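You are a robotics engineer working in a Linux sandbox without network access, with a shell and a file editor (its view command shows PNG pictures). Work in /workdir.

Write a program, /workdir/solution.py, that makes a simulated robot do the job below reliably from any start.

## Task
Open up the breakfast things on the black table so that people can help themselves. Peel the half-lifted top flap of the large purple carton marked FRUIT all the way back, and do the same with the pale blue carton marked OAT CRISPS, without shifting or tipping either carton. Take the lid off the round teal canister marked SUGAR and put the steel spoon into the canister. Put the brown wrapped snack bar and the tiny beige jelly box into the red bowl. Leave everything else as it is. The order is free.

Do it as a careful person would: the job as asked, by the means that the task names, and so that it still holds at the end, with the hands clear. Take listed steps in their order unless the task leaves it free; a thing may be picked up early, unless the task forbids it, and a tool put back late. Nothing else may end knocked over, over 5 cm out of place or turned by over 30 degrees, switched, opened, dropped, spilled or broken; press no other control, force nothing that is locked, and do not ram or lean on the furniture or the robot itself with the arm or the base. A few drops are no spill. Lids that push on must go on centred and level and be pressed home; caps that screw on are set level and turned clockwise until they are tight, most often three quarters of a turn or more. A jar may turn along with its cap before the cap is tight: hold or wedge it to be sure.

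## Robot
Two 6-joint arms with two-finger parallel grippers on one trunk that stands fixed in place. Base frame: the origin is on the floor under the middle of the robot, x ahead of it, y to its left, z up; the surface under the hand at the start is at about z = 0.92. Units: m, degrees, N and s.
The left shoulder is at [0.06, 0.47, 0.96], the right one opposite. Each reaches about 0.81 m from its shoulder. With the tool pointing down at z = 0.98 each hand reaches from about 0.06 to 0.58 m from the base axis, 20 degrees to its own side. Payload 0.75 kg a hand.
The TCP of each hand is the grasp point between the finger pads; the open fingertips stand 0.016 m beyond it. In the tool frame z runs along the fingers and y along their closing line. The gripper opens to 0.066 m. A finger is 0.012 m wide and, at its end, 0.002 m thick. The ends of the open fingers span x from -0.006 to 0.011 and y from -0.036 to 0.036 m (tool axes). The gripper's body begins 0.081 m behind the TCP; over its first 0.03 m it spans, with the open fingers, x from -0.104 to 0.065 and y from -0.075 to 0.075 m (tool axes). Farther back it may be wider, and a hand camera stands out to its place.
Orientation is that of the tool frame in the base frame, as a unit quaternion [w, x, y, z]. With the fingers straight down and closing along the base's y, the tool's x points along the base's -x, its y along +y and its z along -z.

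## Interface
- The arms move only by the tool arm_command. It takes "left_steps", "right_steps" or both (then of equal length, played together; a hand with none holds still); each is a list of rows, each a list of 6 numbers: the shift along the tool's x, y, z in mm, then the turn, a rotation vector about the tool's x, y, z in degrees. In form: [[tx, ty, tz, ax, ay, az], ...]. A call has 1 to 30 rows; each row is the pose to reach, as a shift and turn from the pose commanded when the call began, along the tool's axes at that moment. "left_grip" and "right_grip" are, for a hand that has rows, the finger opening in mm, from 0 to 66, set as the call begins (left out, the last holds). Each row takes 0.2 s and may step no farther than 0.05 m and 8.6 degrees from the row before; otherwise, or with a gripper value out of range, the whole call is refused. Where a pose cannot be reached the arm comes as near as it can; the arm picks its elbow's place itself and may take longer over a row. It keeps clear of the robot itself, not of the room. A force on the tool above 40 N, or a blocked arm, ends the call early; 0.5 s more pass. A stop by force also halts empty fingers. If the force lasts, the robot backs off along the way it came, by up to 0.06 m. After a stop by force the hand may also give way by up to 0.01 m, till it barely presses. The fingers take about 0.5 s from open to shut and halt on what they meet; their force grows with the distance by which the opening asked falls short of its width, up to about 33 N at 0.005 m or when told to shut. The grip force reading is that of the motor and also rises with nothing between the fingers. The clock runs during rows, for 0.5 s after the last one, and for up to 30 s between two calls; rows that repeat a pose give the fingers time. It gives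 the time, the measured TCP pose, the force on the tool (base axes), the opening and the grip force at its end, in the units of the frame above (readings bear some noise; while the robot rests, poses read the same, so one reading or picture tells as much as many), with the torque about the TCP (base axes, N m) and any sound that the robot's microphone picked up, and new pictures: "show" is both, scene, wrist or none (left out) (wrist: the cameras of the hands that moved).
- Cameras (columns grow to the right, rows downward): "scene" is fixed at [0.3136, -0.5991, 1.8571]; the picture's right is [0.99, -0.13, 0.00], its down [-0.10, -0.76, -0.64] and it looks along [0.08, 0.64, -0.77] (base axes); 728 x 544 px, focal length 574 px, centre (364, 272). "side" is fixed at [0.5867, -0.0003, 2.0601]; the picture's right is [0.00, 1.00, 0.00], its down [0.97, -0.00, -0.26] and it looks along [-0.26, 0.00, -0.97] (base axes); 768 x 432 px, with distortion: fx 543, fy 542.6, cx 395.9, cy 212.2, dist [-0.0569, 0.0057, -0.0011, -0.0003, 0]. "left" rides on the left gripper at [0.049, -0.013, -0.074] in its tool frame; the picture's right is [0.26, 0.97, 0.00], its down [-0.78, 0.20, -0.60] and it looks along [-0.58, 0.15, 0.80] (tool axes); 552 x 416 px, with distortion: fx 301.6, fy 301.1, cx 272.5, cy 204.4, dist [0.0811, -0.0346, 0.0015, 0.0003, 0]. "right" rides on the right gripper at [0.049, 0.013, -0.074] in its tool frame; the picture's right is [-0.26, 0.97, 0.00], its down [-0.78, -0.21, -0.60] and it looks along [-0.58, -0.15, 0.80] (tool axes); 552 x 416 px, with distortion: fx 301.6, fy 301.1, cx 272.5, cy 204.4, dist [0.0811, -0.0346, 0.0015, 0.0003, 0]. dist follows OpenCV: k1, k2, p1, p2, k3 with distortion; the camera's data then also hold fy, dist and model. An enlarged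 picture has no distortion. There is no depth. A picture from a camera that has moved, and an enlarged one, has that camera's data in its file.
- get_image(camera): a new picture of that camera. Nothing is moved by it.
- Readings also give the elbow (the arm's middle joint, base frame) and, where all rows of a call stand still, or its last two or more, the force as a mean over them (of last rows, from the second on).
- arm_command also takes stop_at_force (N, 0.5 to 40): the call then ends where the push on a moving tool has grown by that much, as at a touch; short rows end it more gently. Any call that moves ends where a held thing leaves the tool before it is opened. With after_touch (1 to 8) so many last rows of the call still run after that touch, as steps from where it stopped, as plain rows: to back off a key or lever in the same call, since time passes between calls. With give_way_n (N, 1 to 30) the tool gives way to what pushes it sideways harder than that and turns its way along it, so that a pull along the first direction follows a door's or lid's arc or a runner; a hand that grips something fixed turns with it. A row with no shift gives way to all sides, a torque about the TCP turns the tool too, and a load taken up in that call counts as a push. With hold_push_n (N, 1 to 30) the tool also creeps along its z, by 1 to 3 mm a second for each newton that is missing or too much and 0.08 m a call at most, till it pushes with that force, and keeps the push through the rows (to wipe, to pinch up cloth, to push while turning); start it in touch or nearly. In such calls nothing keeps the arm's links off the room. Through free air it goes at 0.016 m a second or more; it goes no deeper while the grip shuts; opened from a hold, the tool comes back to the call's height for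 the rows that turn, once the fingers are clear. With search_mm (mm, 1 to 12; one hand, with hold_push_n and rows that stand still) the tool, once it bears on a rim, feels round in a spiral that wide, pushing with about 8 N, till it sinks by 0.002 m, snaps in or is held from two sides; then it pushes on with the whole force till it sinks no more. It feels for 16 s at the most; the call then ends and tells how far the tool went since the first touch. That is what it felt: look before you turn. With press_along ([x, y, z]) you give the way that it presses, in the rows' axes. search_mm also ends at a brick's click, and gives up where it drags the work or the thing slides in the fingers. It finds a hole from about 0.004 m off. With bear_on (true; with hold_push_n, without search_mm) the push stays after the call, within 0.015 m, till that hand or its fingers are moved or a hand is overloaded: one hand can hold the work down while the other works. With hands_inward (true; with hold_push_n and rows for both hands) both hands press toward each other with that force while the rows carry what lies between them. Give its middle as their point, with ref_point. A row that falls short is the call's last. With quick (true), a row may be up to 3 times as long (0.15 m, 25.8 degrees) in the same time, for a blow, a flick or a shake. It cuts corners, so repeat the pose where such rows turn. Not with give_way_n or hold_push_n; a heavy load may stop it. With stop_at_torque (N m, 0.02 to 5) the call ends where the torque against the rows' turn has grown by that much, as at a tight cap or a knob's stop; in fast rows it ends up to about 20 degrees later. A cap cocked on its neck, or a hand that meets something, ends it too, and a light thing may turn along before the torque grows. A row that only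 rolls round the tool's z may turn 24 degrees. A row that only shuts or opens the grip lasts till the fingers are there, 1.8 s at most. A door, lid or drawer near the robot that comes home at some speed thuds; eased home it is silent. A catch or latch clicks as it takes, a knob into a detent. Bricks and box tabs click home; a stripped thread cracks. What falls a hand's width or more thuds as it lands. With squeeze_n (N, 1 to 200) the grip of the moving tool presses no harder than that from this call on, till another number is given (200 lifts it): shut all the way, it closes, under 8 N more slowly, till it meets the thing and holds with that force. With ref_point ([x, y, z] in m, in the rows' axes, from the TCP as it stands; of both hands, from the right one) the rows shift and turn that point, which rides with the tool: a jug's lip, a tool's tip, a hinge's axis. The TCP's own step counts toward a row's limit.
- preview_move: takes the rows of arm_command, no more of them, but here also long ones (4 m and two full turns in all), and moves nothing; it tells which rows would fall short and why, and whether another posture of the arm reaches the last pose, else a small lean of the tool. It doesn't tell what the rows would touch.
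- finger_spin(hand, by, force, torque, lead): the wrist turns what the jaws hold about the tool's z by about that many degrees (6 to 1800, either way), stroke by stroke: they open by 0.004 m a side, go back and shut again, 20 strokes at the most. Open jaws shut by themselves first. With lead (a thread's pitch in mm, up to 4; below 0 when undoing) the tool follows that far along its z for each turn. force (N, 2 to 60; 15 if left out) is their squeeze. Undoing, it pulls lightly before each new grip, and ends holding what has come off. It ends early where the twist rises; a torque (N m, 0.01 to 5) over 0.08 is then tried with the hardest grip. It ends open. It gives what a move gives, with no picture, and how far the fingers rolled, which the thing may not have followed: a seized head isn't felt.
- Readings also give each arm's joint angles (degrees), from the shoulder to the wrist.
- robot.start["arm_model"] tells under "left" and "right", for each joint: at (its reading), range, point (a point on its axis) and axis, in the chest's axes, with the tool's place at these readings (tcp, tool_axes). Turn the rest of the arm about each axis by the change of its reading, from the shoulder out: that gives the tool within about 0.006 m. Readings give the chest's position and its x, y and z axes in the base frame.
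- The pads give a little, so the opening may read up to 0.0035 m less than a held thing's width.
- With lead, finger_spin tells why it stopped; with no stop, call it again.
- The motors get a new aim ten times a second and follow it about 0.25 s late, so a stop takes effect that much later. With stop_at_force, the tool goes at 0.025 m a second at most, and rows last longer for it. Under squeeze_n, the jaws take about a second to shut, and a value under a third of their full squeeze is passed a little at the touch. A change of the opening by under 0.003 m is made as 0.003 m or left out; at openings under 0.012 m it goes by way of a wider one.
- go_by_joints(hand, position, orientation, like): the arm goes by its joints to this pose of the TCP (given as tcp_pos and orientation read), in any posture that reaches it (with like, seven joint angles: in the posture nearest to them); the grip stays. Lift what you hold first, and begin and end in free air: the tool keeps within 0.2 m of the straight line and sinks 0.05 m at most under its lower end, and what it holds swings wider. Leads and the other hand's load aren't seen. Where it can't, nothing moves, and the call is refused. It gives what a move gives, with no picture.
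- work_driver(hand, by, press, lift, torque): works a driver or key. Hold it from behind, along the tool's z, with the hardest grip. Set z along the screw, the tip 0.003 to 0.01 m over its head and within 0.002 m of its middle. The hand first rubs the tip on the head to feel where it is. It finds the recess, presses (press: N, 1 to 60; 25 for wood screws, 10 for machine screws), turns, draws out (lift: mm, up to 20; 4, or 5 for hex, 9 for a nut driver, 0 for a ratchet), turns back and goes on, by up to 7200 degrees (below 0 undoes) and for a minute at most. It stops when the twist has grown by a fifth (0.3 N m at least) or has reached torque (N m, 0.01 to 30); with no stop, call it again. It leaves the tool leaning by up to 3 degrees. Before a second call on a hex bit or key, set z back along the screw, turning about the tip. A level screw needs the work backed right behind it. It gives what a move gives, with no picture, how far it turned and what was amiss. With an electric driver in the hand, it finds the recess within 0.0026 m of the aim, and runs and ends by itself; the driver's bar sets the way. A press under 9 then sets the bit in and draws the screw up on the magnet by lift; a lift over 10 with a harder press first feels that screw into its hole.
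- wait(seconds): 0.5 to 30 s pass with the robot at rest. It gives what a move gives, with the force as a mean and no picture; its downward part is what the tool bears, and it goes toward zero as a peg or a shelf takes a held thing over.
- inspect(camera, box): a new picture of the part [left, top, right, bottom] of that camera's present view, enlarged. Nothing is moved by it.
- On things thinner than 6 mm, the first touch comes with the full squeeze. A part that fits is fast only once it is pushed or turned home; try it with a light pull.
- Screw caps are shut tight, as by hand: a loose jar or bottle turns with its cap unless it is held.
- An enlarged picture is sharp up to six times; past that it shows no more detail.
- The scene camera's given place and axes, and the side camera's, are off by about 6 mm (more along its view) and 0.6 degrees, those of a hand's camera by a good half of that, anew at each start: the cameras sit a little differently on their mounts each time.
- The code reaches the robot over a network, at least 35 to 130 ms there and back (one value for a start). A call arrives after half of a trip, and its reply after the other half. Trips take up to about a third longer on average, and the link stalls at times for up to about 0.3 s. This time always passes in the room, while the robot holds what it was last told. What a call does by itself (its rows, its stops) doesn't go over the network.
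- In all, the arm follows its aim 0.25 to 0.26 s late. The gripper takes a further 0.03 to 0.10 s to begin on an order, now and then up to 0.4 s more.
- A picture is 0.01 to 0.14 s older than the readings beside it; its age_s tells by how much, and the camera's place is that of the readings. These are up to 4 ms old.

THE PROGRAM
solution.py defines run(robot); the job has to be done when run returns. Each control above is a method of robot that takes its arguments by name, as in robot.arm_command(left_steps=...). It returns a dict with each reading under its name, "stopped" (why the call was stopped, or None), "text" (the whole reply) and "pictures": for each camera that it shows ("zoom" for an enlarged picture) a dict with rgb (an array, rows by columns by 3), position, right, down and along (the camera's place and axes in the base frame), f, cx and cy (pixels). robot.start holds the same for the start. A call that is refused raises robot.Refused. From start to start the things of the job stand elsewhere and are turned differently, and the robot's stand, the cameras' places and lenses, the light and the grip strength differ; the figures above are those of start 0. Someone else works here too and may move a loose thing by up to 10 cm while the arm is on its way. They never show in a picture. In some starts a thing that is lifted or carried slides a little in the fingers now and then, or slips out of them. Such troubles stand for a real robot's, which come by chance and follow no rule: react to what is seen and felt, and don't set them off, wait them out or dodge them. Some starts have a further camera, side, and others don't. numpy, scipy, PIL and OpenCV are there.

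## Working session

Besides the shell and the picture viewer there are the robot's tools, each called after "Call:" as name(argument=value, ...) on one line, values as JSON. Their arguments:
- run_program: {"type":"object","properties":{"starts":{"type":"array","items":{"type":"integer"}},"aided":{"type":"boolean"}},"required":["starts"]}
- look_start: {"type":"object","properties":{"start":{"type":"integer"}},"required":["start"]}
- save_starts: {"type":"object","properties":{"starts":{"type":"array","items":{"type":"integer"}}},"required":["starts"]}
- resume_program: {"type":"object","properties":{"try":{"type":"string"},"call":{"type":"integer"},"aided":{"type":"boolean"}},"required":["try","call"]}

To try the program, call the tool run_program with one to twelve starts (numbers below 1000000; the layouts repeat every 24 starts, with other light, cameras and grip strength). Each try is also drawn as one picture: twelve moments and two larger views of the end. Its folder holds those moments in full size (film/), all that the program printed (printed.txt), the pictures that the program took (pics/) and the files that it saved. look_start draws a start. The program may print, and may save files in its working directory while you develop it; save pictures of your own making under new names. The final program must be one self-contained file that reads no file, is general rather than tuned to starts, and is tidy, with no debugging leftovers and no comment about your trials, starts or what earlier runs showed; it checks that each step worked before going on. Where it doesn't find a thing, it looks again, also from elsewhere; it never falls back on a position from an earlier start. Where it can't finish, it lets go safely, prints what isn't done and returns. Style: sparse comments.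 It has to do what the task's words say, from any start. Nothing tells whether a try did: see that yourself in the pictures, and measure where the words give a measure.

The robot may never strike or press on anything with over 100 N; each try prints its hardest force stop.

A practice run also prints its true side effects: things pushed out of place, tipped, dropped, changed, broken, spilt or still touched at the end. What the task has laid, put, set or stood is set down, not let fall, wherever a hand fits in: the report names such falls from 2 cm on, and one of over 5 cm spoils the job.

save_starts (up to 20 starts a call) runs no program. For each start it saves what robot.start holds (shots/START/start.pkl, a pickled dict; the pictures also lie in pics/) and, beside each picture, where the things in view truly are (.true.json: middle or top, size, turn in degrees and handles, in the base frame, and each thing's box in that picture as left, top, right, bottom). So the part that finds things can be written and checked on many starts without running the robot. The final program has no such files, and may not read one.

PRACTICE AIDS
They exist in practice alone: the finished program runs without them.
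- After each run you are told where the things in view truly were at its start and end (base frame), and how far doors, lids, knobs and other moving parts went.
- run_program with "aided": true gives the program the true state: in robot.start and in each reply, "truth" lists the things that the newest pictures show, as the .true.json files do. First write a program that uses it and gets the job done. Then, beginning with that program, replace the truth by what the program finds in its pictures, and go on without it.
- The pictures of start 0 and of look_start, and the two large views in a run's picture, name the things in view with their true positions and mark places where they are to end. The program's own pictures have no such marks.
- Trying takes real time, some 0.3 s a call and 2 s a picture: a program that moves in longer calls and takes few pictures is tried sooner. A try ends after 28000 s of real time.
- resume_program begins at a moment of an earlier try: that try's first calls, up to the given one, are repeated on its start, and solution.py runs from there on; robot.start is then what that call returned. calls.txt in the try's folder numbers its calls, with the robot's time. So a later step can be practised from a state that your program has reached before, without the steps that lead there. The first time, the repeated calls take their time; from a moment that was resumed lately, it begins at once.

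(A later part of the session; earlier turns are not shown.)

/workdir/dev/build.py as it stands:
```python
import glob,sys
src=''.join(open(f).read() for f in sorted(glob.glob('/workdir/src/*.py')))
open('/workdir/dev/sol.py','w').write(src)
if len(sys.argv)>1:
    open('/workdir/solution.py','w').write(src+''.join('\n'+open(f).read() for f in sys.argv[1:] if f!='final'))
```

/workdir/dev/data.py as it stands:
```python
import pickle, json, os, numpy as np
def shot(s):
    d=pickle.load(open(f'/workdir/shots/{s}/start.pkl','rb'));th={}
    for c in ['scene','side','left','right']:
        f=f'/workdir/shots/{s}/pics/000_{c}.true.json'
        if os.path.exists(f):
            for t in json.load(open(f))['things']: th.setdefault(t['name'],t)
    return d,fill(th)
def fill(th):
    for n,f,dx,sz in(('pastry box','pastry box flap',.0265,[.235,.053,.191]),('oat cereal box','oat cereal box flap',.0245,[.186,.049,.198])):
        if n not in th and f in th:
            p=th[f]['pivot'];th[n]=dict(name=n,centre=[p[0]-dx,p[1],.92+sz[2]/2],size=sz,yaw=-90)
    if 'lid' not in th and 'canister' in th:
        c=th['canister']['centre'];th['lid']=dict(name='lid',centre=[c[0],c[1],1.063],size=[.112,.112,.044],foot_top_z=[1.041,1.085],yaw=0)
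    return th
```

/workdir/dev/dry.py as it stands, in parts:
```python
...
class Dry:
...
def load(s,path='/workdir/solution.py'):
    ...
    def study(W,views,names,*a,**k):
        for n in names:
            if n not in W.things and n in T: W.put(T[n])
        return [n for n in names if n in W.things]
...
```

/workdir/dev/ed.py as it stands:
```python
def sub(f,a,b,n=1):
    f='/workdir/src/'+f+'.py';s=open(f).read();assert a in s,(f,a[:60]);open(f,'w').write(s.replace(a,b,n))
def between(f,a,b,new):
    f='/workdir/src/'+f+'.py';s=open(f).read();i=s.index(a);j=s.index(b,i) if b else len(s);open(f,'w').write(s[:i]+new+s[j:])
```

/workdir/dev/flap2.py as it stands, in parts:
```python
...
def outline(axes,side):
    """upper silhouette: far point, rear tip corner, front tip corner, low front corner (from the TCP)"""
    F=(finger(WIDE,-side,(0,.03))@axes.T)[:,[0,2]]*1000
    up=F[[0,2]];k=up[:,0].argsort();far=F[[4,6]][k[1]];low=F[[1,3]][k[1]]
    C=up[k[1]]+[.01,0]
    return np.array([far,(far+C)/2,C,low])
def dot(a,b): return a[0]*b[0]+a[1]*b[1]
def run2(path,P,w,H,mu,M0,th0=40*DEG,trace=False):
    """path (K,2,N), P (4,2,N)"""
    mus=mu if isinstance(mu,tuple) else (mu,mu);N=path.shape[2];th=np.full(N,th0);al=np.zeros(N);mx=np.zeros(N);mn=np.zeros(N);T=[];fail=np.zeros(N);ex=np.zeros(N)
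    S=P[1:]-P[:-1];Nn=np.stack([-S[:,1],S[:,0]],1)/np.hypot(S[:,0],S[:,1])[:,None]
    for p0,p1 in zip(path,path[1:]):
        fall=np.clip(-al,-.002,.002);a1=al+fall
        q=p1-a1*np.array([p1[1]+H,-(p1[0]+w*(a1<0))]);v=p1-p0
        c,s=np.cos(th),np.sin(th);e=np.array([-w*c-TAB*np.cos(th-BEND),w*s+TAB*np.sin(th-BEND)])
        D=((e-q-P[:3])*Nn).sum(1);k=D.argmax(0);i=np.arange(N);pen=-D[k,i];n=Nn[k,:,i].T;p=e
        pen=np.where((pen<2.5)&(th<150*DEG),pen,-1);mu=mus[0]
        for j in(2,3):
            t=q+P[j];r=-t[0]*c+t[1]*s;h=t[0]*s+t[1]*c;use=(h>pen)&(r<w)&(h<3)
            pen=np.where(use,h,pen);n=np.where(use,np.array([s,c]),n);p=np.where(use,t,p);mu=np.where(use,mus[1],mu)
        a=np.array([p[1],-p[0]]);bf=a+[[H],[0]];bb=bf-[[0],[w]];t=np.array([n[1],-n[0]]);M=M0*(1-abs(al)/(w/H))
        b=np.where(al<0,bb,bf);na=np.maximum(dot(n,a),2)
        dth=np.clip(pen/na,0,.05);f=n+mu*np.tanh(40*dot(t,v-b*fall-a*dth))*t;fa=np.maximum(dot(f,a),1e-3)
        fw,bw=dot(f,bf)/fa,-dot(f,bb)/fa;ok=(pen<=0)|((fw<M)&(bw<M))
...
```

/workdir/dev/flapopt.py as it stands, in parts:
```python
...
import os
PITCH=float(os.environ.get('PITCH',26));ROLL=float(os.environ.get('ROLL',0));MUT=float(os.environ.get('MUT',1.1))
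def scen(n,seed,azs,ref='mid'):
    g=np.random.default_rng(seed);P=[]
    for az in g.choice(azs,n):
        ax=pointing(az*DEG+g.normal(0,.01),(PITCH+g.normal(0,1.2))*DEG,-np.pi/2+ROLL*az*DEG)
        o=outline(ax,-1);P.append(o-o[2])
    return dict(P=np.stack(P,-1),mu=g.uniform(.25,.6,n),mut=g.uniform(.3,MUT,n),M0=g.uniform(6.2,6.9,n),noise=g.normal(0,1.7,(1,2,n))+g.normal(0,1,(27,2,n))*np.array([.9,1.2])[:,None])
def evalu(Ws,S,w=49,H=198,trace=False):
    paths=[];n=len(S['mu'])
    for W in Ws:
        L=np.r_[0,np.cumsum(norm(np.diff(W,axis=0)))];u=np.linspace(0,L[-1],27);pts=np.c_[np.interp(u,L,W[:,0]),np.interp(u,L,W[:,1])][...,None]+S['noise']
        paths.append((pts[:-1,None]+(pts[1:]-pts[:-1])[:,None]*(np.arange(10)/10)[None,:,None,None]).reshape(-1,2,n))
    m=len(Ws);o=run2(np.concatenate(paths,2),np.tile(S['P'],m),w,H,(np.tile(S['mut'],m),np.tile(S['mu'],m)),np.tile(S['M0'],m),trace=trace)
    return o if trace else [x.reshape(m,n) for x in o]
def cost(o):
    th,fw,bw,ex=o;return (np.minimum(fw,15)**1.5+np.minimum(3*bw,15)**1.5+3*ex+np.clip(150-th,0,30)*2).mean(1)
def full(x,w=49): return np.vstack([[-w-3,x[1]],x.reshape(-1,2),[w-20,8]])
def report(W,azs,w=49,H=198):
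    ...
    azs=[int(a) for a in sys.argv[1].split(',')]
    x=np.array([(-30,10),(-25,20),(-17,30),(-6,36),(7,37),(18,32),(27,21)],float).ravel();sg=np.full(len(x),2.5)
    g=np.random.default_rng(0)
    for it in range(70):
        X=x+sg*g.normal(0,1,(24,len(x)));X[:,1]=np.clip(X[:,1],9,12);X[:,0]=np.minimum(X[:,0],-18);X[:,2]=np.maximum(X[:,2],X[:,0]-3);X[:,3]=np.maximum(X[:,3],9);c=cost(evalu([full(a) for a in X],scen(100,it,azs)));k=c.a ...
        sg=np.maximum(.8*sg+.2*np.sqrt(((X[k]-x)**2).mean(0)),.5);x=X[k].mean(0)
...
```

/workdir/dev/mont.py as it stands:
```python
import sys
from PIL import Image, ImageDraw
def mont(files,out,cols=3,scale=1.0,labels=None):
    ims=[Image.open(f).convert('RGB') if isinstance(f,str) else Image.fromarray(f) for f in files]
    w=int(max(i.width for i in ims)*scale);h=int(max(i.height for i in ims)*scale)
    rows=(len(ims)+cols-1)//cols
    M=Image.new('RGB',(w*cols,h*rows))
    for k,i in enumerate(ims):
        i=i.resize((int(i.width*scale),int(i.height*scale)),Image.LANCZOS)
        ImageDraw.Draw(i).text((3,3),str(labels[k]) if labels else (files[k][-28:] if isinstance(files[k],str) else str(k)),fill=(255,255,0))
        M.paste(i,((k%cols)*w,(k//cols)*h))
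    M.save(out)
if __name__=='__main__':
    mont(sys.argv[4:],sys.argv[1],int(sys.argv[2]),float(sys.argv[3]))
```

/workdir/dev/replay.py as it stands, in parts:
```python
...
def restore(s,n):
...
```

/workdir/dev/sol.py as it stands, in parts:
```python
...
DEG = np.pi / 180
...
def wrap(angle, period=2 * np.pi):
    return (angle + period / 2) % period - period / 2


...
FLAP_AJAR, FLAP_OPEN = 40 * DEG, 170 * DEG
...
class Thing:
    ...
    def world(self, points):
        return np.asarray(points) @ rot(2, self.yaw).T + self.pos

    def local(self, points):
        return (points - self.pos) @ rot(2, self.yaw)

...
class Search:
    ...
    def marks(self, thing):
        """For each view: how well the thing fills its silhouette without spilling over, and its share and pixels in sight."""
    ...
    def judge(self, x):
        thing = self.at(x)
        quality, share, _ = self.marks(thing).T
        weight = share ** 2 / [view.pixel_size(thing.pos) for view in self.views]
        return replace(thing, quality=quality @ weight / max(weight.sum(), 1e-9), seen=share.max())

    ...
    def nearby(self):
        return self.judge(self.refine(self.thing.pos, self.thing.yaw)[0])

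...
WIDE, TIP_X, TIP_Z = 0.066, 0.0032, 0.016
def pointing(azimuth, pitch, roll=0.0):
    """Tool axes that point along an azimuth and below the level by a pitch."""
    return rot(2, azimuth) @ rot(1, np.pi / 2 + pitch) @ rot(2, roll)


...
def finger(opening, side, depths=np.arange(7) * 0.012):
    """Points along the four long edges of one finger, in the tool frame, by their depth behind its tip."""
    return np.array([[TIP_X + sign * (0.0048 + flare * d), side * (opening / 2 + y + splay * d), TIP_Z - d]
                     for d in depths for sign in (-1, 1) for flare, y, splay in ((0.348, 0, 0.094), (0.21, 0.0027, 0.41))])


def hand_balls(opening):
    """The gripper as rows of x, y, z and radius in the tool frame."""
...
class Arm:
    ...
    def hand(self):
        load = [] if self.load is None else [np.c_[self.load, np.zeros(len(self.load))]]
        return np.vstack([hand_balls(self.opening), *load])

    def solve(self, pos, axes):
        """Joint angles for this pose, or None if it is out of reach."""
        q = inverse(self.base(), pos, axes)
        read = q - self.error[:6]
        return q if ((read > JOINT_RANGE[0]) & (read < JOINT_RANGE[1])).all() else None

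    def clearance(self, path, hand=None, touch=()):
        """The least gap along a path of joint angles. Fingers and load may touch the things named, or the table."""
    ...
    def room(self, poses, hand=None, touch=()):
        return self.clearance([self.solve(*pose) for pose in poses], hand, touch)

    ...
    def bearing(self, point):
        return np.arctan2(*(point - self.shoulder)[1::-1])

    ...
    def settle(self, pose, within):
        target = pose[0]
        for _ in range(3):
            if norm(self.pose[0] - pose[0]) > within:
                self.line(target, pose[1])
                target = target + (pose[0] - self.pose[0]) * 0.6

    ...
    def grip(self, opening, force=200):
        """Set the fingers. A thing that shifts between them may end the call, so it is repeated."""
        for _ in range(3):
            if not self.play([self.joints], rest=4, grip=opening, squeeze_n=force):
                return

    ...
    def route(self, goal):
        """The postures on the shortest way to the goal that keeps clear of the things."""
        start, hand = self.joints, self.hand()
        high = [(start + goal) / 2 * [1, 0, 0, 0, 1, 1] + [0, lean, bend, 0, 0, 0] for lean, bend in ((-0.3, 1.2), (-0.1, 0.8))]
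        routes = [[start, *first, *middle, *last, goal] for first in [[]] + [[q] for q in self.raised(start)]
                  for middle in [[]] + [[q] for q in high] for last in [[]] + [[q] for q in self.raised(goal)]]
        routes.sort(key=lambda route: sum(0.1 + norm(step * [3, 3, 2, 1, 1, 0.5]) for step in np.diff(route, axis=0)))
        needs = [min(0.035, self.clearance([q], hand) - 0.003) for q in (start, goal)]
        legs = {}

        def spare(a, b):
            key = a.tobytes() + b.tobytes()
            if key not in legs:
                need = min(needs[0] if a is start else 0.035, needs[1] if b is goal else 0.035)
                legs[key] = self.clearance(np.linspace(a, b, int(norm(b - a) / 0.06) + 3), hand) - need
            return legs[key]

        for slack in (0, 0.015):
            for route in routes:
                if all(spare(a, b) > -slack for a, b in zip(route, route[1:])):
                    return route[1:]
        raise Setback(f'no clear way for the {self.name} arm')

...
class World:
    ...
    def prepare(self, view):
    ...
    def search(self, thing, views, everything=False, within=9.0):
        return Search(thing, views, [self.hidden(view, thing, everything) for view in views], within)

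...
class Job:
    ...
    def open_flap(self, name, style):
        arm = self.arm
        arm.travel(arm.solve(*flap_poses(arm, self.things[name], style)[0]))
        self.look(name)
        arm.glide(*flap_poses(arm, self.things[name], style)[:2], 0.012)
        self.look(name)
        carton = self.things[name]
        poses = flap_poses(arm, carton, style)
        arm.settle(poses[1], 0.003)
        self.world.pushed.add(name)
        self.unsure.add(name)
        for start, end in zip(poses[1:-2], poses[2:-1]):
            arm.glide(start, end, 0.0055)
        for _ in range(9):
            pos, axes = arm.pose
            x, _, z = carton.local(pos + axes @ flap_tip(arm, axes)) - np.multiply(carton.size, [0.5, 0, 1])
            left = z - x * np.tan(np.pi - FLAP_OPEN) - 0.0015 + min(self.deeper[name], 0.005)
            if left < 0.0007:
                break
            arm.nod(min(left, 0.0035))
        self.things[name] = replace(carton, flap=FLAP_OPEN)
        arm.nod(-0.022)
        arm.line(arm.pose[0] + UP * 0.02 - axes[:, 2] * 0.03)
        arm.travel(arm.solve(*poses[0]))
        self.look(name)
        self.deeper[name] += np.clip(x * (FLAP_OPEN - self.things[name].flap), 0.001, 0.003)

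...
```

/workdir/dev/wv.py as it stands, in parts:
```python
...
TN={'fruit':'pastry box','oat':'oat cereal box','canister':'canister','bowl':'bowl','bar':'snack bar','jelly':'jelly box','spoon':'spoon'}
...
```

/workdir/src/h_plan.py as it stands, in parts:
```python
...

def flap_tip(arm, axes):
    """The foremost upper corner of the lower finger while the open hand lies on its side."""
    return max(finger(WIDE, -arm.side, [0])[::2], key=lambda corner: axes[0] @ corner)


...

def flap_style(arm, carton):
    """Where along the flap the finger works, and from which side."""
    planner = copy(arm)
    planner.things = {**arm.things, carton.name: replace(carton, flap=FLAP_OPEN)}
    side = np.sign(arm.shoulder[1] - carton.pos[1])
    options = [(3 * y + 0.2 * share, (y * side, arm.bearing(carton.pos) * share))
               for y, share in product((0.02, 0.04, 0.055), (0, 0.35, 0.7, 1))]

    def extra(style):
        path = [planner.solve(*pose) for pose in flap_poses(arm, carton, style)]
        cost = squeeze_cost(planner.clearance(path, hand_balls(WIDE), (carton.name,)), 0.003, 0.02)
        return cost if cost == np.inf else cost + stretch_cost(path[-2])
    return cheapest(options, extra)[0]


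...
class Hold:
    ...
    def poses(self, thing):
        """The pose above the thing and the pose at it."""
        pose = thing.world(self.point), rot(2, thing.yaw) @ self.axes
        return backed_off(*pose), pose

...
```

```bash
cd /workdir; cat dev/t_style.py; cat dev/wv.py | head -30
```

```text
import sys;sys.path.insert(0,'/workdir/dev')
from dry import *
np.set_printoptions(precision=0,suppress=True)
def one(s):
    G,R,T=load(s);J=G['Job'](R);J.study([],list(T));out='L%-2d'%s;D=np.pi/180
    for n,h in(('oat','right'),('fruit','left')):
        arm=J.arms[h];c=J.things[n];st=G['flap_style'](arm,c)
        if st is None: out+=' none';continue
        P=G['flap_poses'](arm,c,st);Q=np.array([arm.solve(*p) for p in P])/D;low=[]
        for pos,ax in P[2:]:
            F=c.local(G['finger'](.066,-arm.side,np.arange(0,.075,.003))@ax.T+pos);m=abs(F[:,0])<c.size[0]/2+.002
            low.append((F[m,2].min()-c.size[2])*1000 if m.any() else 99)
        out+=' | y%.0f az%.0f q3 %.0f..%.0f q4min %.0f low %.0f,%.0f,%.0f room%.0f'%(st[0]*1000,st[1]/D,Q[1,3],Q[-1,3],Q[:,4].min(),low[0],low[-2],low[-1],1000*arm.room(P,G['hand_balls'](.066),(n,)))
        J.things[n].flap=170*D
    return out
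from multiprocessing import Pool
for o in Pool(2).map(one,range(24)): print(o)
import sys,pickle; sys.path.insert(0,'/workdir/dev')
from sol import *
from data import *
from mont import mont
np.set_printoptions(precision=2,suppress=True,linewidth=160)
TN={'fruit':'pastry box','oat':'oat cereal box','canister':'canister','bowl':'bowl','bar':'snack bar','jelly':'jelly box','spoon':'spoon'}
def true_things(th):
    out={}
    for n,tn in TN.items():
        if tn not in th: continue
        T=th[tn];yaw=T['yaw']*DEG if n in('bar','jelly','spoon') else 0
        out[n]=Thing(n,np.array([*T['centre'][:2],TABLE]),yaw,SIZES.get(n,()))
    return out
def log(s,run='007'):
    L=pickle.load(open(f'/workdir/runs/{run}_start{s}/log.pkl','rb'));th=shot(s%24)[1]
    return L[0][1],L[1:],true_things(th)
def rpose(r,h):
    w,*v=r[h+'_orientation'];return np.array(r[h+'_tcp_pos']),Rotation.from_quat([*v,w]).as_matrix()
def show(v,things):
    im=np.uint8(v.rgb).copy();im[v.hidden]=im[v.hidden]//2+np.uint8([0,0,60])
    for t in things:
        for p in t.shells()+t.details(t.local(v.origin)):
            if v.depth(t.world(p)).min()>.02: cv2.polylines(im,[v.hull(t.world(p))],True,(0,255,0),1,shift=4)
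    return im
def errs(W,T):
    out=[]
    for n,t in W.things.items():
        if n in T:
            dy=wrap((t.yaw-T[n].yaw)/DEG,360 if n=='spoon' else 180) if n not in('bowl','canister') else 0
            out.append('%s %d,%d/%d'%(n[:3],*np.round((t.pos-T[n].pos)[:2]*1000),round(dy)))
```

```bash
cd /workdir; cat > dev/t_pitch.py <<'E'
import sys;sys.path.insert(0,'/workdir/dev')
from dry import *
def one(s):
    G,R,T=load(s);J=G['Job'](R);J.study([],list(T));out='L%-2d'%s;D=np.pi/180
    for n,h in(('oat','right'),('fruit','left')):
        arm=J.arms[h];c=J.things[n];out+=' | %.2f,%.2f b%3.0f:'%(*c.pos[:2],arm.bearing(c.pos)/D)
        side=np.sign(arm.shoulder[1]-c.pos[1])
        for p in(26,36,44,52):
            ax=G['pointing'](arm.bearing(c.pos)*.7,p*D,arm.side*np.pi/2);b=[]
            for x,z in((8,40),(27,18)):
                pos=c.world([x/1000+c.size[0]/2,.02*side,z/1000+c.size[2]])-ax@G['flap_tip'](arm,ax);b.append(G['inverse'](arm.shoulder,pos,ax)[2]/D)
            out+=' %3.0f'%min(b)
    return out
for s in range(24): print(one(s))
E
OMP_NUM_THREADS=1 python3 dev/t_pitch.py
```

```text
L0  | 0.55,-0.04 b 41:  30   0   0   0 | 0.55,0.21 b-28:  65  51  36   0
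L1  | 0.55,-0.03 b 42:  27   0   0   0 | 0.55,0.22 b-27:  66  52  37   7
L2  | 0.55,-0.04 b 42:  28   0   0   0 | 0.55,0.21 b-28:  66  52  37   6
L3  | 0.55,-0.06 b 40:  35   0   0   0 | 0.55,0.19 b-29:  64  49  33   0
L4  | 0.55,-0.05 b 41:  32   0   0   0 | 0.55,0.20 b-29:  65  50  35   0
L5  | 0.55,-0.20 b 29:  64  49  32   0 | 0.55,0.05 b-41:  34   0   0   0
L6  | 0.60,-0.14 b 32:  36   0   0   0 | 0.60,0.11 b-34:  30   0   0   0
L7  | 0.58,-0.17 b 30:  49  28   0   0 | 0.59,0.08 b-37:  27   0   0   0
L8  | 0.55,-0.19 b 30:  62  46  28   0 | 0.55,0.06 b-40:  39   0   0   0
L9  | 0.55,-0.08 b 39:  42  12   0   0 | 0.55,0.17 b-31:  60  45  26   0
L10 | 0.55,-0.15 b 33:  57  39  15   0 | 0.55,0.10 b-37:  47  25   0   0
L11 | 0.60,-0.14 b 32:  36   0   0   0 | 0.60,0.11 b-34:  30   0   0   0
L12 | 0.57,-0.12 b 35:  45  22   0   0 | 0.57,0.13 b-34:  48  27   0   0
L13 | 0.55,-0.12 b 35:  52  32   0   0 | 0.55,0.13 b-35:  53  35   0   0
L14 | 0.60,-0.15 b 31:  39   0   0   0 | 0.60,0.10 b-34:  27   0   0   0
L15 | 0.55,-0.11 b 36:  49  27   0   0 | 0.55,0.14 b-34:  56  39  13   0
L16 | 0.55,-0.14 b 34:  54  35   0   0 | 0.55,0.12 b-36:  51  31   0   0
L17 | 0.57,-0.12 b 34:  44  19   0   0 | 0.57,0.13 b-34:  47  25   0   0
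L18 | 0.55,-0.09 b 38:  45  21   0   0 | 0.55,0.16 b-33:  58  42  21   0
L19 | 0.55,-0.11 b 36:  49  28   0   0 | 0.55,0.14 b-34:  55  38  12   0
L20 | 0.55,-0.13 b 35:  53  34   0   0 | 0.55,0.12 b-36:  51  32   0   0
L21 | 0.60,-0.10 b 34:  25   0   0   0 | 0.60,0.15 b-31:  40   4   0   0
L22 | 0.55,-0.07 b 40:  38   0   0   0 | 0.55,0.18 b-30:  62  47  30   0
L23 | 0.55,-0.15 b 33:  57  40  17   0 | 0.55,0.10 b-37:  47  25   0   0
```

```bash
cd /workdir; python3 - <<'E'
s=open('/workdir/dev/flap2.py').read()
s=s.replace("def dot(a,b)",'''def outline_shut(axes,side):
    U=(finger(0,side,(0,.03))@axes.T)[:,[0,2]]*1000;L=(finger(0,-side,(0,.03))@axes.T)[:,[0,2]]*1000
    assert U[1,1]>L[1,1]
    k=[1,3][U[[1,3],0].argmax()];C=U[k];far=U[k+4]
    return np.array([far,(far+C)/2,C,L[k]])
def dot(a,b)''',1)
open('/workdir/dev/flap2.py','w').write(s)
s=open('/workdir/dev/flapopt.py').read()
s=s.replace("o=outline(ax,-1)","o=outline_shut(ax,-1)").replace("np.clip(X[:,1],9,12)","np.clip(X[:,1],11,14)").replace("[(-30,10),(-25,20),(-17,30),(-6,36),(7,37),(18,32),(27,21)]","[(-34,12),(-30,22),(-20,33),(-7,40),(7,39),(20,31),(27,20)]").replace("[w-20,8]","[w-20,11]")
s=s.replace("for it in range(70):","for it in range(120):").replace("scen(100,it,azs)","scen(160,it,azs)")
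open('/workdir/dev/flapopt.py','w').write(s)
E
for q in 26 32; do (PITCH=$q ROLL=0 OMP_NUM_THREADS=1 python3 dev/flapopt.py 0,12,25,35 > /tmp/o$q) & done; wait; for q in 26 32; do echo pitch $q; cat /tmp/o$q; done
```

```text
pitch 26
[0, 12, 25, 35] cost 13.4 [[-37.8, 11.1], [-30.9, 26.7], [-19.6, 38.3], [2.7, 50.5], [16.1, 38.7], [25.0, 27.8], [28.6, 8.6]]
az 0 fw 50/95/max [ 1.8  4.5 39.6] bw [-0.   4.   9.7] fw>6: 1.8% unopened 0.8% ex 1.65
az 25 fw 50/95/max [ 2.4  4.8 39.6] bw [-0.   0.   3.2] fw>6: 1.5% unopened 0.8% ex 2.19
pitch 32
[0, 12, 25, 35] cost 14.8 [[-37.2, 11.0], [-32.9, 23.8], [-20.1, 36.6], [-9.7, 42.5], [11.4, 55.1], [28.0, 28.4], [29.5, 15.9]]
az 0 fw 50/95/max [ 2.2  4.8 35.9] bw [-0.  0.  4.] fw>6: 1.5% unopened 0.5% ex 1.75
az 25 fw 50/95/max [ 2.9  5.1 21. ] bw [-0.  0.  0.] fw>6: 1.5% unopened 0.2% ex 2.52
```

```bash
cd /workdir; cat > dev/flapcmp.py <<'E'
import flapopt
from flapopt import *
w=49
def rep(nm,W,p):
    flapopt.PITCH,flapopt.ROLL=p,0;W=np.array([(-52,W[0][1])]+W,float);out=nm+' p%d'%p
    for az in(0,15,30):
        S=scen(600,5,[az]);T=evalu([W],S,trace=True);fw=T[:,1].max(0);bad=fw>6
        at=T[(T[:,1]>6).argmax(0),0,np.arange(600)][bad]
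        out+=' | fw %.1f/%.1f bw %.1f bad %.1f%% at %s'%(*np.percentile(fw,[50,95]),np.percentile(-T[:,1].min(0),95),100*bad.mean(),np.histogram(at,[0,50,70,90,110,180])[0])
    print(out)
for p in(26,31):
    rep('A',[(-36.5,11.9),(-28,26.2),(-19.7,35.4),(-9,41),(5.2,40.6),(19,35),(28,22),(29,11)],p)
    rep('B',[(-36,11),(-30,26),(-21,37),(-9,42.5),(6,42),(19,34),(28,22),(29,11)],p)
    rep('C',[(-34,11),(-29,25),(-20,36),(-9,42),(5,42),(17,35),(27,22),(29,11)],p)
    rep('D',[(-36,11),(-31,26),(-21,38),(-9,43),(6,44),(19,37),(28,24),(29,11)],p)
E
time OMP_NUM_THREADS=1 python3 dev/flapcmp.py
```

```text
A p26 | fw 3.2/5.7 bw 4.7 bad 4.2% at [15  4  0  3  3] | fw 3.5/6.2 bw 1.3 bad 5.8% at [21  6  1  2  5] | fw 4.0/6.8 bw 0.0 bad 8.5% at [35  7  3  0  6]
B p26 | fw 2.5/4.7 bw 5.2 bad 2.2% at [5 0 3 4 1] | fw 2.7/5.0 bw 1.3 bad 2.3% at [6 1 3 3 1] | fw 3.2/5.8 bw 0.0 bad 4.3% at [14  0  6  3  3]
C p26 | fw 2.6/5.4 bw 4.9 bad 3.2% at [12  1  1  3  2] | fw 3.0/5.7 bw 0.7 bad 4.7% at [21  1  1  3  2] | fw 3.7/6.7 bw 0.0 bad 10.2% at [55  0  3  1  2]
D p26 | fw 2.4/5.8 bw 6.3 bad 4.2% at [ 3  1 11  7  3] | fw 2.7/5.9 bw 3.6 bad 4.8% at [ 5  0 14  7  3] | fw 3.2/6.2 bw 0.0 bad 5.5% at [11  0 16  5  1]
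A p31 | fw 3.7/6.4 bw 0.0 bad 6.0% at [24  6  1  2  3] | fw 3.9/6.5 bw 0.0 bad 7.3% at [34  5  2  0  3] | fw 4.4/7.1 bw 0.0 bad 16.2% at [78 15  3  0  1]
B p31 | fw 2.9/5.2 bw 0.0 bad 2.5% at [6 1 6 2 0] | fw 3.1/5.6 bw 0.0 bad 3.7% at [11  0  7  3  1] | fw 3.7/6.4 bw 0.0 bad 6.5% at [26  0  8  3  2]
C p31 | fw 3.2/5.9 bw 0.0 bad 4.8% at [25  0  1  3  0] | fw 3.6/6.6 bw 0.0 bad 8.3% at [46  0  3  1  0] | fw 4.5/7.5 bw 0.0 bad 18.8% at [107   0   3   1   2]
D p31 | fw 2.9/6.2 bw 0.0 bad 5.8% at [ 6  1 14 12  2] | fw 3.1/6.4 bw 0.0 bad 6.3% at [10  1 17  9  1] | fw 3.6/6.9 bw 0.0 bad 9.3% at [22  1 22  9  2]
real	0m2.279s
user	0m2.224s
sys	0m0.048s
```

```bash
cd /workdir
python3 - <<'E'
s=open('/workdir/dev/flap2.py').read()
s=s.replace("""    S=P[1:]-P[:-1];Nn=np.stack([-S[:,1],S[:,0]],1)/np.hypot(S[:,0],S[:,1])[:,None]
    for p0,p1 in zip(path,path[1:]):
""","""    PP=P
    for p0,p1 in zip(path,path[1:]):
        if isinstance(PP,tuple): u=np.clip((p1[0]+32)/32,0,1);P=PP[0]+u*(PP[1]-PP[0])
        S=P[1:]-P[:-1];Nn=np.stack([-S[:,1],S[:,0]],1)/np.hypot(S[:,0],S[:,1])[:,None]
""")
open('/workdir/dev/flap2.py','w').write(s)
s=open('/workdir/dev/flapopt.py').read()
s=s.replace("""        ax=pointing(az*DEG+g.normal(0,.01),(PITCH+g.normal(0,1.2))*DEG,-np.pi/2+ROLL*az*DEG)
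        o=outline_shut(ax,-1);P.append(o-o[2])""","""        e=g.normal(0,1.2);O=[outline_shut(pointing(az*DEG,(p+e)*DEG,-np.pi/2+ROLL*az*DEG),-1) for p in PITCH];P.append([o-o[2] for o in O])""")
s=s.replace("np.tile(S['P'],m)","tuple(np.tile(S['P'],m))").replace("PITCH=float(os.environ.get('PITCH',26))","PITCH=eval(os.environ.get('PITCH','14,30'))")
s=s.replace("c=cost(","X[:,1::2]=np.minimum(X[:,1::2],43);c=cost(")
open('/workdir/dev/flapopt.py','w').write(s)
E
for q in 8,30 16,30; do (PITCH=$q ROLL=0 OMP_NUM_THREADS=1 python3 dev/flapopt.py 0,12,25,35 > /tmp/o$q) & done; wait; for q in 8,30 16,30; do echo pitch $q; cat /tmp/o$q; done
```

```text
pitch 8,30
[0, 12, 25, 35] cost 7.6 [[-33.7, 11.1], [-31.1, 26.1], [-18.4, 38.4], [-1.4, 42.6], [7.9, 41.8], [20.8, 32.3], [25.1, 24.6]]
az 0 fw 50/95/max [1.4 3.9 6. ] bw [-0.   0.   7.1] fw>6: 0.0% unopened 0.0% ex 0.86
az 25 fw 50/95/max [ 1.4  4.2 20.4] bw [-0.  0.  0.] fw>6: 0.5% unopened 0.5% ex 1.02
pitch 16,30
[0, 12, 25, 35] cost 10.4 [[-35.0, 11.0], [-30.4, 26.6], [-20.8, 36.4], [-6.3, 42.5], [7.7, 41.9], [22.6, 29.7], [26.8, 19.3]]
az 0 fw 50/95/max [ 1.6  4.1 10.2] bw [-0.   0.   7.1] fw>6: 0.8% unopened 0.0% ex 1.20
az 25 fw 50/95/max [ 1.9  4.7 20.4] bw [-0.   0.   0.1] fw>6: 2.0% unopened 0.5% ex 1.63
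```

```bash
cd /workdir; cp -r src /tmp/src_open_finger; python3 - <<'E'
import sys;sys.path.insert(0,'/workdir/dev')
from ed import *
between('h_plan','def flap_tip(','def flap_style(','''def flap_tip(axes):
    """The foremost upper and lower corner of the fingertips while the shut hand lies on its side."""
    corners = [max(finger(0, side, [0]), key=lambda corner: axes[0] @ corner + abs(corner[1])) for side in (-1, 1)]
    return sorted(corners, key=lambda corner: -axes[2] @ corner)


def flap_line(carton):
    """The way of the fingertips, as x and z from the hinge, and the hand's pitch. The flap rides up on them by its tuck tab,
    as a push nearer to the hinge would tip the carton, and they grow steeper so as not to lift it by the tab."""
    width = carton.size[0]
    return [(-width - 0.09, 0.035, 14), (-width - 0.025, 0.012, 14), (0.013 - width, 0.0125, 14), (0.018 - width, width - 0.023, 15),
            (-0.02, width - 0.012, 19), (-0.005, width - 0.0068, 24), (0.008, width - 0.0072, 28),
            (width - 0.027, width - 0.017, 29), (width - 0.016, 0.022, 31), (width - 0.022, 0.01, 33)]


def flap_poses(arm, carton, style):
    (y, azimuth), poses = style, []
    for x, z, pitch in flap_line(carton):
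        axes = pointing(azimuth, pitch * DEG, arm.side * np.pi / 2)
        poses.append((carton.world([x + carton.size[0] / 2, y, z + carton.size[2]]) - axes @ flap_tip(axes)[0], axes))
    return poses


''')
sub('h_plan',"planner.clearance(path, hand_balls(WIDE), (carton.name,))","planner.clearance(path, hand_balls(0), (carton.name,))")
sub('i_job',"""        arm.settle(poses[1], 0.003)
""","""        arm.grip(0)
        arm.settle(poses[1], 0.003)
""")
sub('i_job',"pos + axes @ flap_tip(arm, axes))","pos + axes @ flap_tip(axes)[1])")
sub('i_job',"np.tan(np.pi - FLAP_OPEN) - 0.0015 + min","np.tan(np.pi - FLAP_OPEN) + 0.0009 + min")
sub('f_arm',"start, hand = self.joints, self.hand()","start, hand = self.joints, hand_balls(WIDE) if self.load is None else self.hand()")
E
grep -n "def between\|def sub" -A6 dev/ed.py | head -24; grep -n "flap_style(arm, carton)" -B3 -A3 src/h_plan.py | head -20
cat > dev/t_style.py <<'E'
import sys;sys.path.insert(0,'/workdir/dev')
from dry import *
np.set_printoptions(precision=1,suppress=True,linewidth=200)
def one(s):
    G,R,T=load(s);J=G['Job'](R);J.study([],list(T));out='L%-2d'%s;D=np.pi/180
    for n,h in(('oat','right'),('fruit','left')):
        arm=J.arms[h];c=J.things[n];st=G['flap_style'](arm,c)
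        if st is None: out+=' none';continue
        P=G['flap_poses'](arm,c,st);Q=np.array([arm.solve(*p) for p in P])/D;low=[]
        for pos,ax in P[2:]:
            F=c.local(np.vstack([G['finger'](0,k,np.arange(0,.075,.003)) for k in(-1,1)])@ax.T+pos);m=abs(F[:,0])<c.size[0]/2+.002
            low.append((F[m,2].min()-c.size[2])*1000 if m.any() else 99)
        out+=' | y%.0f az%.0f q3 %.0f q4min %.0f low %.0f,%.0f room%.0f'%(st[0]*1000,st[1]/D,Q[-2,2],Q[:,4].min(),low[0],low[-1],1000*arm.room(P,G['hand_balls'](0),(n,)))
        if s in(0,5) and n=='oat': out+='\n'+str(np.diff(Q[1:],axis=0).T)+'\n'
        J.things[n].flap=170*D
    return out
from multiprocessing import Pool
for o in Pool(2).map(one,range(24)): print(o)
E
python3 dev/build.py final; OMP_NUM_THREADS=1 python3 dev/t_style.py
```

```text
1:def sub(f,a,b,n=1):
2-    f='/workdir/src/'+f+'.py';s=open(f).read();assert a in s,(f,a[:60]);open(f,'w').write(s.replace(a,b,n))
3:def between(f,a,b,new):
4-    f='/workdir/src/'+f+'.py';s=open(f).read();i=s.index(a);j=s.index(b,i) if b else len(s);open(f,'w').write(s[:i]+new+s[j:])
30-    return poses
31-
32-
33:def flap_style(arm, carton):
34-    """Where along the flap the finger works, and from which side."""
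35-    planner = copy(arm)
36-    planner.things = {**arm.things, carton.name: replace(carton, flap=FLAP_OPEN)}
L0  | y-55 az14 q3 38 q4min 35 low 5,10 room8
[[ -4.16  -0.58  -1.41  -1.87  -1.56  -1.28  -1.09   0.26]
 [  4.33   0.23   1.75   3.56   3.92   2.78   3.03  -0.58]
 [ -6.21  -3.66  -7.44  -9.69  -8.66  -3.23  -4.35   2.04]
 [  2.37   6.53  14.23  14.01   8.7    2.28   3.28   0.71]
 [ -3.78   0.26   2.03   4.79   5.23   0.37   2.07   0.47]
 [ -4.02  -7.41 -14.98 -14.59  -9.08  -2.34  -3.25   0.27]]
 | y40 az-0 q3 64 q4min 38 low 5,11 room2
L1  | y-55 az29 q3 44 q4min 15 low 5,9 room2 | y20 az-0 q3 62 q4min 39 low 5,11 room2
L2  | y-55 az29 q3 44 q4min 15 low 5,9 room2 | y20 az-0 q3 62 q4min 40 low 5,11 room2
L3  | y-55 az14 q3 42 q4min 34 low 5,10 room8 | y40 az-0 q3 62 q4min 40 low 5,11 room2
L4  | y-55 az14 q3 40 q4min 35 low 5,10 room8 | y20 az-0 q3 60 q4min 41 low 5,11 room2
L5  | y-20 az0 q3 60 q4min 41 low 5,10 room9
[[ -4.37  -0.62  -1.53  -2.03  -1.68  -1.27  -1.12   0.16]
 [  4.85   0.07   1.4    2.96   3.14   2.58   2.52  -0.42]
 [ -6.    -3.45  -6.7   -8.21  -6.77  -2.37  -2.98   1.67]
 [  0.39   5.3   12.1   12.92   8.69   1.87   3.26   1.22]
 [ -4.12  -0.23   0.44   2.4    3.04  -0.46   0.81   0.43]
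 [ -2.13  -6.36 -12.91 -13.38  -8.84  -1.78  -3.02  -0.14]]
 | y55 az-14 q3 40 q4min 35 low 5,10 room-0
L6  | y-55 az11 q3 44 q4min 26 low 5,10 room9 | y55 az-12 q3 37 q4min 27 low 5,10 room1
L7  | y-40 az0 q3 48 q4min 39 low 5,10 room9 | y55 az-13 q3 35 q4min 31 low 5,10 room0
L8  | y-20 az0 q3 57 q4min 43 low 5,10 room9 | y55 az-14 q3 44 q4min 34 low 5,10 room-0
L9  | y-55 az14 q3 48 q4min 33 low 5,10 room8 | y20 az-0 q3 54 q4min 44 low 5,11 room2
L10 | y-20 az0 q3 50 q4min 47 low 5,10 room9 | y40 az-13 q3 49 q4min 33 low 5,10 room-0
L11 | y-55 az11 q3 44 q4min 26 low 5,10 room9 | y55 az-12 q3 37 q4min 28 low 5,10 room1
L12 | y-40 az12 q3 48 q4min 31 low 5,10 room9 | y55 az-0 q3 47 q4min 44 low 5,11 room2
L13 | y-40 az0 q3 48 q4min 47 low 5,10 room9 | y40 az-0 q3 48 q4min 47 low 5,11 room2
L14 | y-55 az11 q3 46 q4min 25 low 5,10 room9 | y55 az-12 q3 35 q4min 28 low 5,10 room1
L15 | y-55 az0 q3 48 q4min 47 low 5,10 room9 | y20 az-0 q3 47 q4min 47 low 5,11 room2
L16 | y-40 az0 q3 51 q4min 46 low 5,10 room9 | y55 az-0 q3 49 q4min 47 low 5,11 room2
L17 | y-55 az12 q3 51 q4min 29 low 5,10 room9 | y55 az-0 q3 46 q4min 43 low 5,11 room2
L18 | y-40 az13 q3 48 q4min 33 low 5,10 room9 | y20 az-0 q3 51 q4min 46 low 5,11 room2
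L19 | y-55 az0 q3 48 q4min 47 low 5,10 room9 | y40 az-0 q3 52 q4min 46 low 5,11 room2
L20 | y-40 az0 q3 50 q4min 47 low 5,10 room9 | y55 az-0 q3 50 q4min 46 low 5,11 room2
L21 | y-55 az12 q3 35 q4min 28 low 5,10 room9 | y55 az-11 q3 45 q4min 25 low 5,10 room1
L22 | y-55 az14 q3 45 q4min 34 low 5,10 room8 | y20 az-0 q3 57 q4min 43 low 5,11 room2
L23 | y-20 az0 q3 50 q4min 46 low 5,10 room9 | y40 az-13 q3 48 q4min 33 low 5,10 room-0
```

```bash
cd /workdir
sed -n 17,45p runs/022_start25/dev.txt | grep study | cut -c1-200; python3 dev/v1.py 2 1.0 022_start25:28,33 2>&1 | tail -3; cat dev/v1.py dev/replay.py
```

```text
  study17 ['bowl', 'canister', 'fruit', 'oat', 'bar', 'jelly', 'spoon'] found ['bowl', 'canister', 'fruit', 'oat', 'bar', 'jelly', 'spoon'] :: bowl 2,-4/0 | canister 2,-5/0 | fruit 1,-4/-0 fl39(40) pi
  study21 ['bar'] found ['bar'] :: bar 3,-1/1 cpu0.4
  study28 ['bar'] found ['bar'] :: bar 17,-1/0 cpu0.4
  study33 ['bar'] found ['bar'] :: bar 17,-3/0 cpu0.4
import sys;sys.path.insert(0,'dev')
from replay import *
import replay
ims=[];lab=[]
for a in sys.argv[3:]:
    d,ns=a.split(':');replay.rdir=lambda s:'runs/'+d
    for n in ns.split(','):
        J,views,names,truth=restore(0,int(n));f=J.world.study(views,names)
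        v=views[0];ims.append(show(v,list(J.things.values())));lab.append(f'{d}:{n} {f}')
mont(ims,'view/m.png',int(sys.argv[1]),float(sys.argv[2]),lab)
from wv import *
import glob
class Fake:
    def get_image(s,camera): return dict(pictures={camera:s.pic})
def rdir(s): return sorted(glob.glob(f'/workdir/runs/*_start{s}'))[-1]
def studies(s): return sorted(int(f[-7:-4]) for f in glob.glob(rdir(s)+'/study_*.pkl'))
def restore(s,n):
    d=rdir(s);r=Fake();r.start=pickle.load(open(d+'/start.pkl','rb'));J=Job(r);W=J.world
    st,raws,names,truth=pickle.load(open(d+'/study_%03d.pkl'%n,'rb'))
    W.things.update({k:Thing(**{a:b for a,b in v.items() if a in Thing.__dataclass_fields__}) for k,v in st['things'].items()});W.aligned=st['aligned']
    keep=np.arange(len(W.cov)) if len(W.cov)==len(st['cov']) else np.r_[0:9,15:24,30:len(W.cov)]
    W.cov[np.ix_(keep,keep)],W.pending[keep]=st['cov'],st['pending']
    for k,c in W.cameras.items(): c.error[:len(st['err'][k])]=st['err'][k]
    for k,a in W.arms.items(): a.error[12:]=st['lens'][k]
    views=[]
    for name,pic,arms in raws:
        r.pic=pic
        for h,(rd,op,ld) in arms.items(): W.arms[h].read,W.arms[h].opening,W.arms[h].load=rd,op,ld
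        views.append(W.snap(name))
    return J,views,names,truth
if __name__=='__main__':
    ims=[];lab=[]
    for a in sys.argv[3:]:
        s,ns=a.split(':') if ':' in a else (a,None)
        for n in ([int(x) for x in ns.split(',')] if ns else studies(s)[1:]):
            J,views,names,truth=restore(s,n);f=J.world.study(views,names)
            for v in views: ims.append(show(v,[J.things[k] for k in names if k in J.things]));lab.append(f'{s}:{n} {f}')
    mont(ims,'view/m.png',int(sys.argv[1]),float(sys.argv[2]),lab)
```

View /workdir/view/m.png

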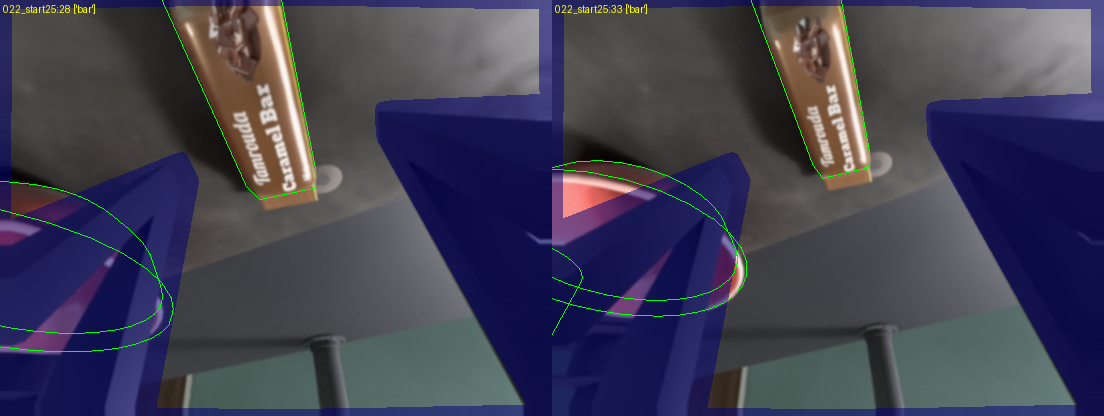

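```bash
cd /workdir; cat > dev/t_loc.py <<'E'
"""t_loc.py RUN:n name -> what locate sees"""
import sys;sys.path.insert(0,'/workdir/dev')
from replay import *
import replay
for a in sys.argv[2:]:
  d,ns=a.split(':');replay.rdir=lambda s:'runs/'+d;name=sys.argv[1]
  for n in ns.split(','):
    J,views,names,truth=restore(0,int(n));W=J.world
    for v in views: W.prepare(v)
    k=W.things[name];S=W.search(k,views);still=S.judge([*k.pos[:2],k.yaw]);fit=S.nearby();T=truth[TN.get(name,name)]
    e=lambda t:'%s/%.0f q%.2f'%(np.round((t.pos[:2]-T['centre'][:2])*1000),wrap(t.yaw/DEG-T['yaw'],180),t.quality)
    print(n,'still',e(still),S.marks(k).round(2).tolist(),'fit',e(fit),S.marks(fit).round(2).tolist());f=W.study(views,names);print('   after',f,e(W.things[name]))
E
OMP_NUM_THREADS=1 python3 dev/t_loc.py bar 022_start25:28; OMP_NUM_THREADS=1 python3 dev/t_loc.py jelly 022_start24:120,128,152; grep study runs/022_start24/dev.txt | grep jelly | cut -c1-140 | head -24;  python3 dev/v1.py 2 1.0 022_start24:120,128
```

```text
28 still [ 3. -1.]/1 q0.61 [[0.61, 0.61, 19162.0], [0.54, 0.66, 912.0], [0.91, 0.33, 263.0]] fit [16. -1.]/1 q0.66 [[0.69, 0.44, 18222.0], [0.58, 0.58, 813.0], [0.67, 0.26, 207.0]]
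   after ['bar'] [17. -1.]/0 q0.66
120 still [-0.  0.]/0 q0.33 [[0.26, 1.0, 9552.0], [0.57, 1.0, 591.0], [0.65, 0.33, 181.0]] fit [-2.  2.]/0 q0.33 [[0.26, 0.98, 9589.0], [0.57, 1.0, 582.0], [0.7, 0.3, 162.0]]
   after [] [-0.  0.]/0 q0.63
128 still [-0.  1.]/0 q0.33 [[0.27, 1.0, 9980.0], [0.57, 1.0, 583.0], [0.6, 0.28, 149.0]] fit [-2.  2.]/-2 q0.34 [[0.27, 0.96, 9951.0], [0.57, 1.0, 572.0], [0.69, 0.23, 124.0]]
   after [] [-0.  1.]/0 q0.63
152 still [-1.  1.]/0 q0.33 [[0.27, 1.0, 10370.0], [0.57, 1.0, 574.0], [0.6, 0.26, 140.0]] fit [-3.  2.]/-2 q0.34 [[0.27, 0.97, 10346.0], [0.57, 1.0, 564.0], [0.67, 0.23, 122.0]]
   after [] [-1.  1.]/0 q0.63
  study15 ['bar', 'jelly', 'canister', 'spoon', 'bowl', 'oat', 'fruit'] found ['bowl', 'canister', 'fruit', 'oat', 'bar', 'spoon'] :: bowl 0
  study31 ['jelly'] found [] :: jelly? cpu1.9
  study100 ['jelly'] found [] :: jelly? cpu2.5
  study116 ['jelly'] found ['jelly'] :: jelly 0,0/0 cpu1.8
  study120 ['jelly'] found [] :: jelly 0,0/0 cpu0.5
  study124 ['jelly', ''] found ['jelly'] :: jelly 0,1/0 cpu0.4
  study128 ['jelly'] found [] :: jelly 0,1/0 cpu0.5
  study132 ['jelly', ''] found ['jelly'] :: jelly 0,1/0 cpu0.4
  study136 ['jelly'] found [] :: jelly 0,1/0 cpu0.5
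  study140 ['jelly', ''] found ['jelly'] :: jelly -1,1/0 cpu0.5
  study144 ['jelly'] found [] :: jelly -1,1/0 cpu0.5
  study148 ['jelly', ''] found ['jelly'] :: jelly -1,1/0 cpu0.4
  study152 ['jelly'] found [] :: jelly -1,1/0 cpu0.5
  study156 ['jelly', ''] found ['jelly'] :: jelly -1,1/0 cpu0.4
  study160 ['jelly'] found ['jelly'] :: jelly 0,1/0 cpu0.6
  study167 ['jelly'] found ['jelly'] :: jelly 0,1/0 cpu0.3
  study207 ['jelly', 'bowl'] found ['bowl', 'jelly'] :: bowl 0,-1/0 | jelly 1,-1/0 cpu0.5
```

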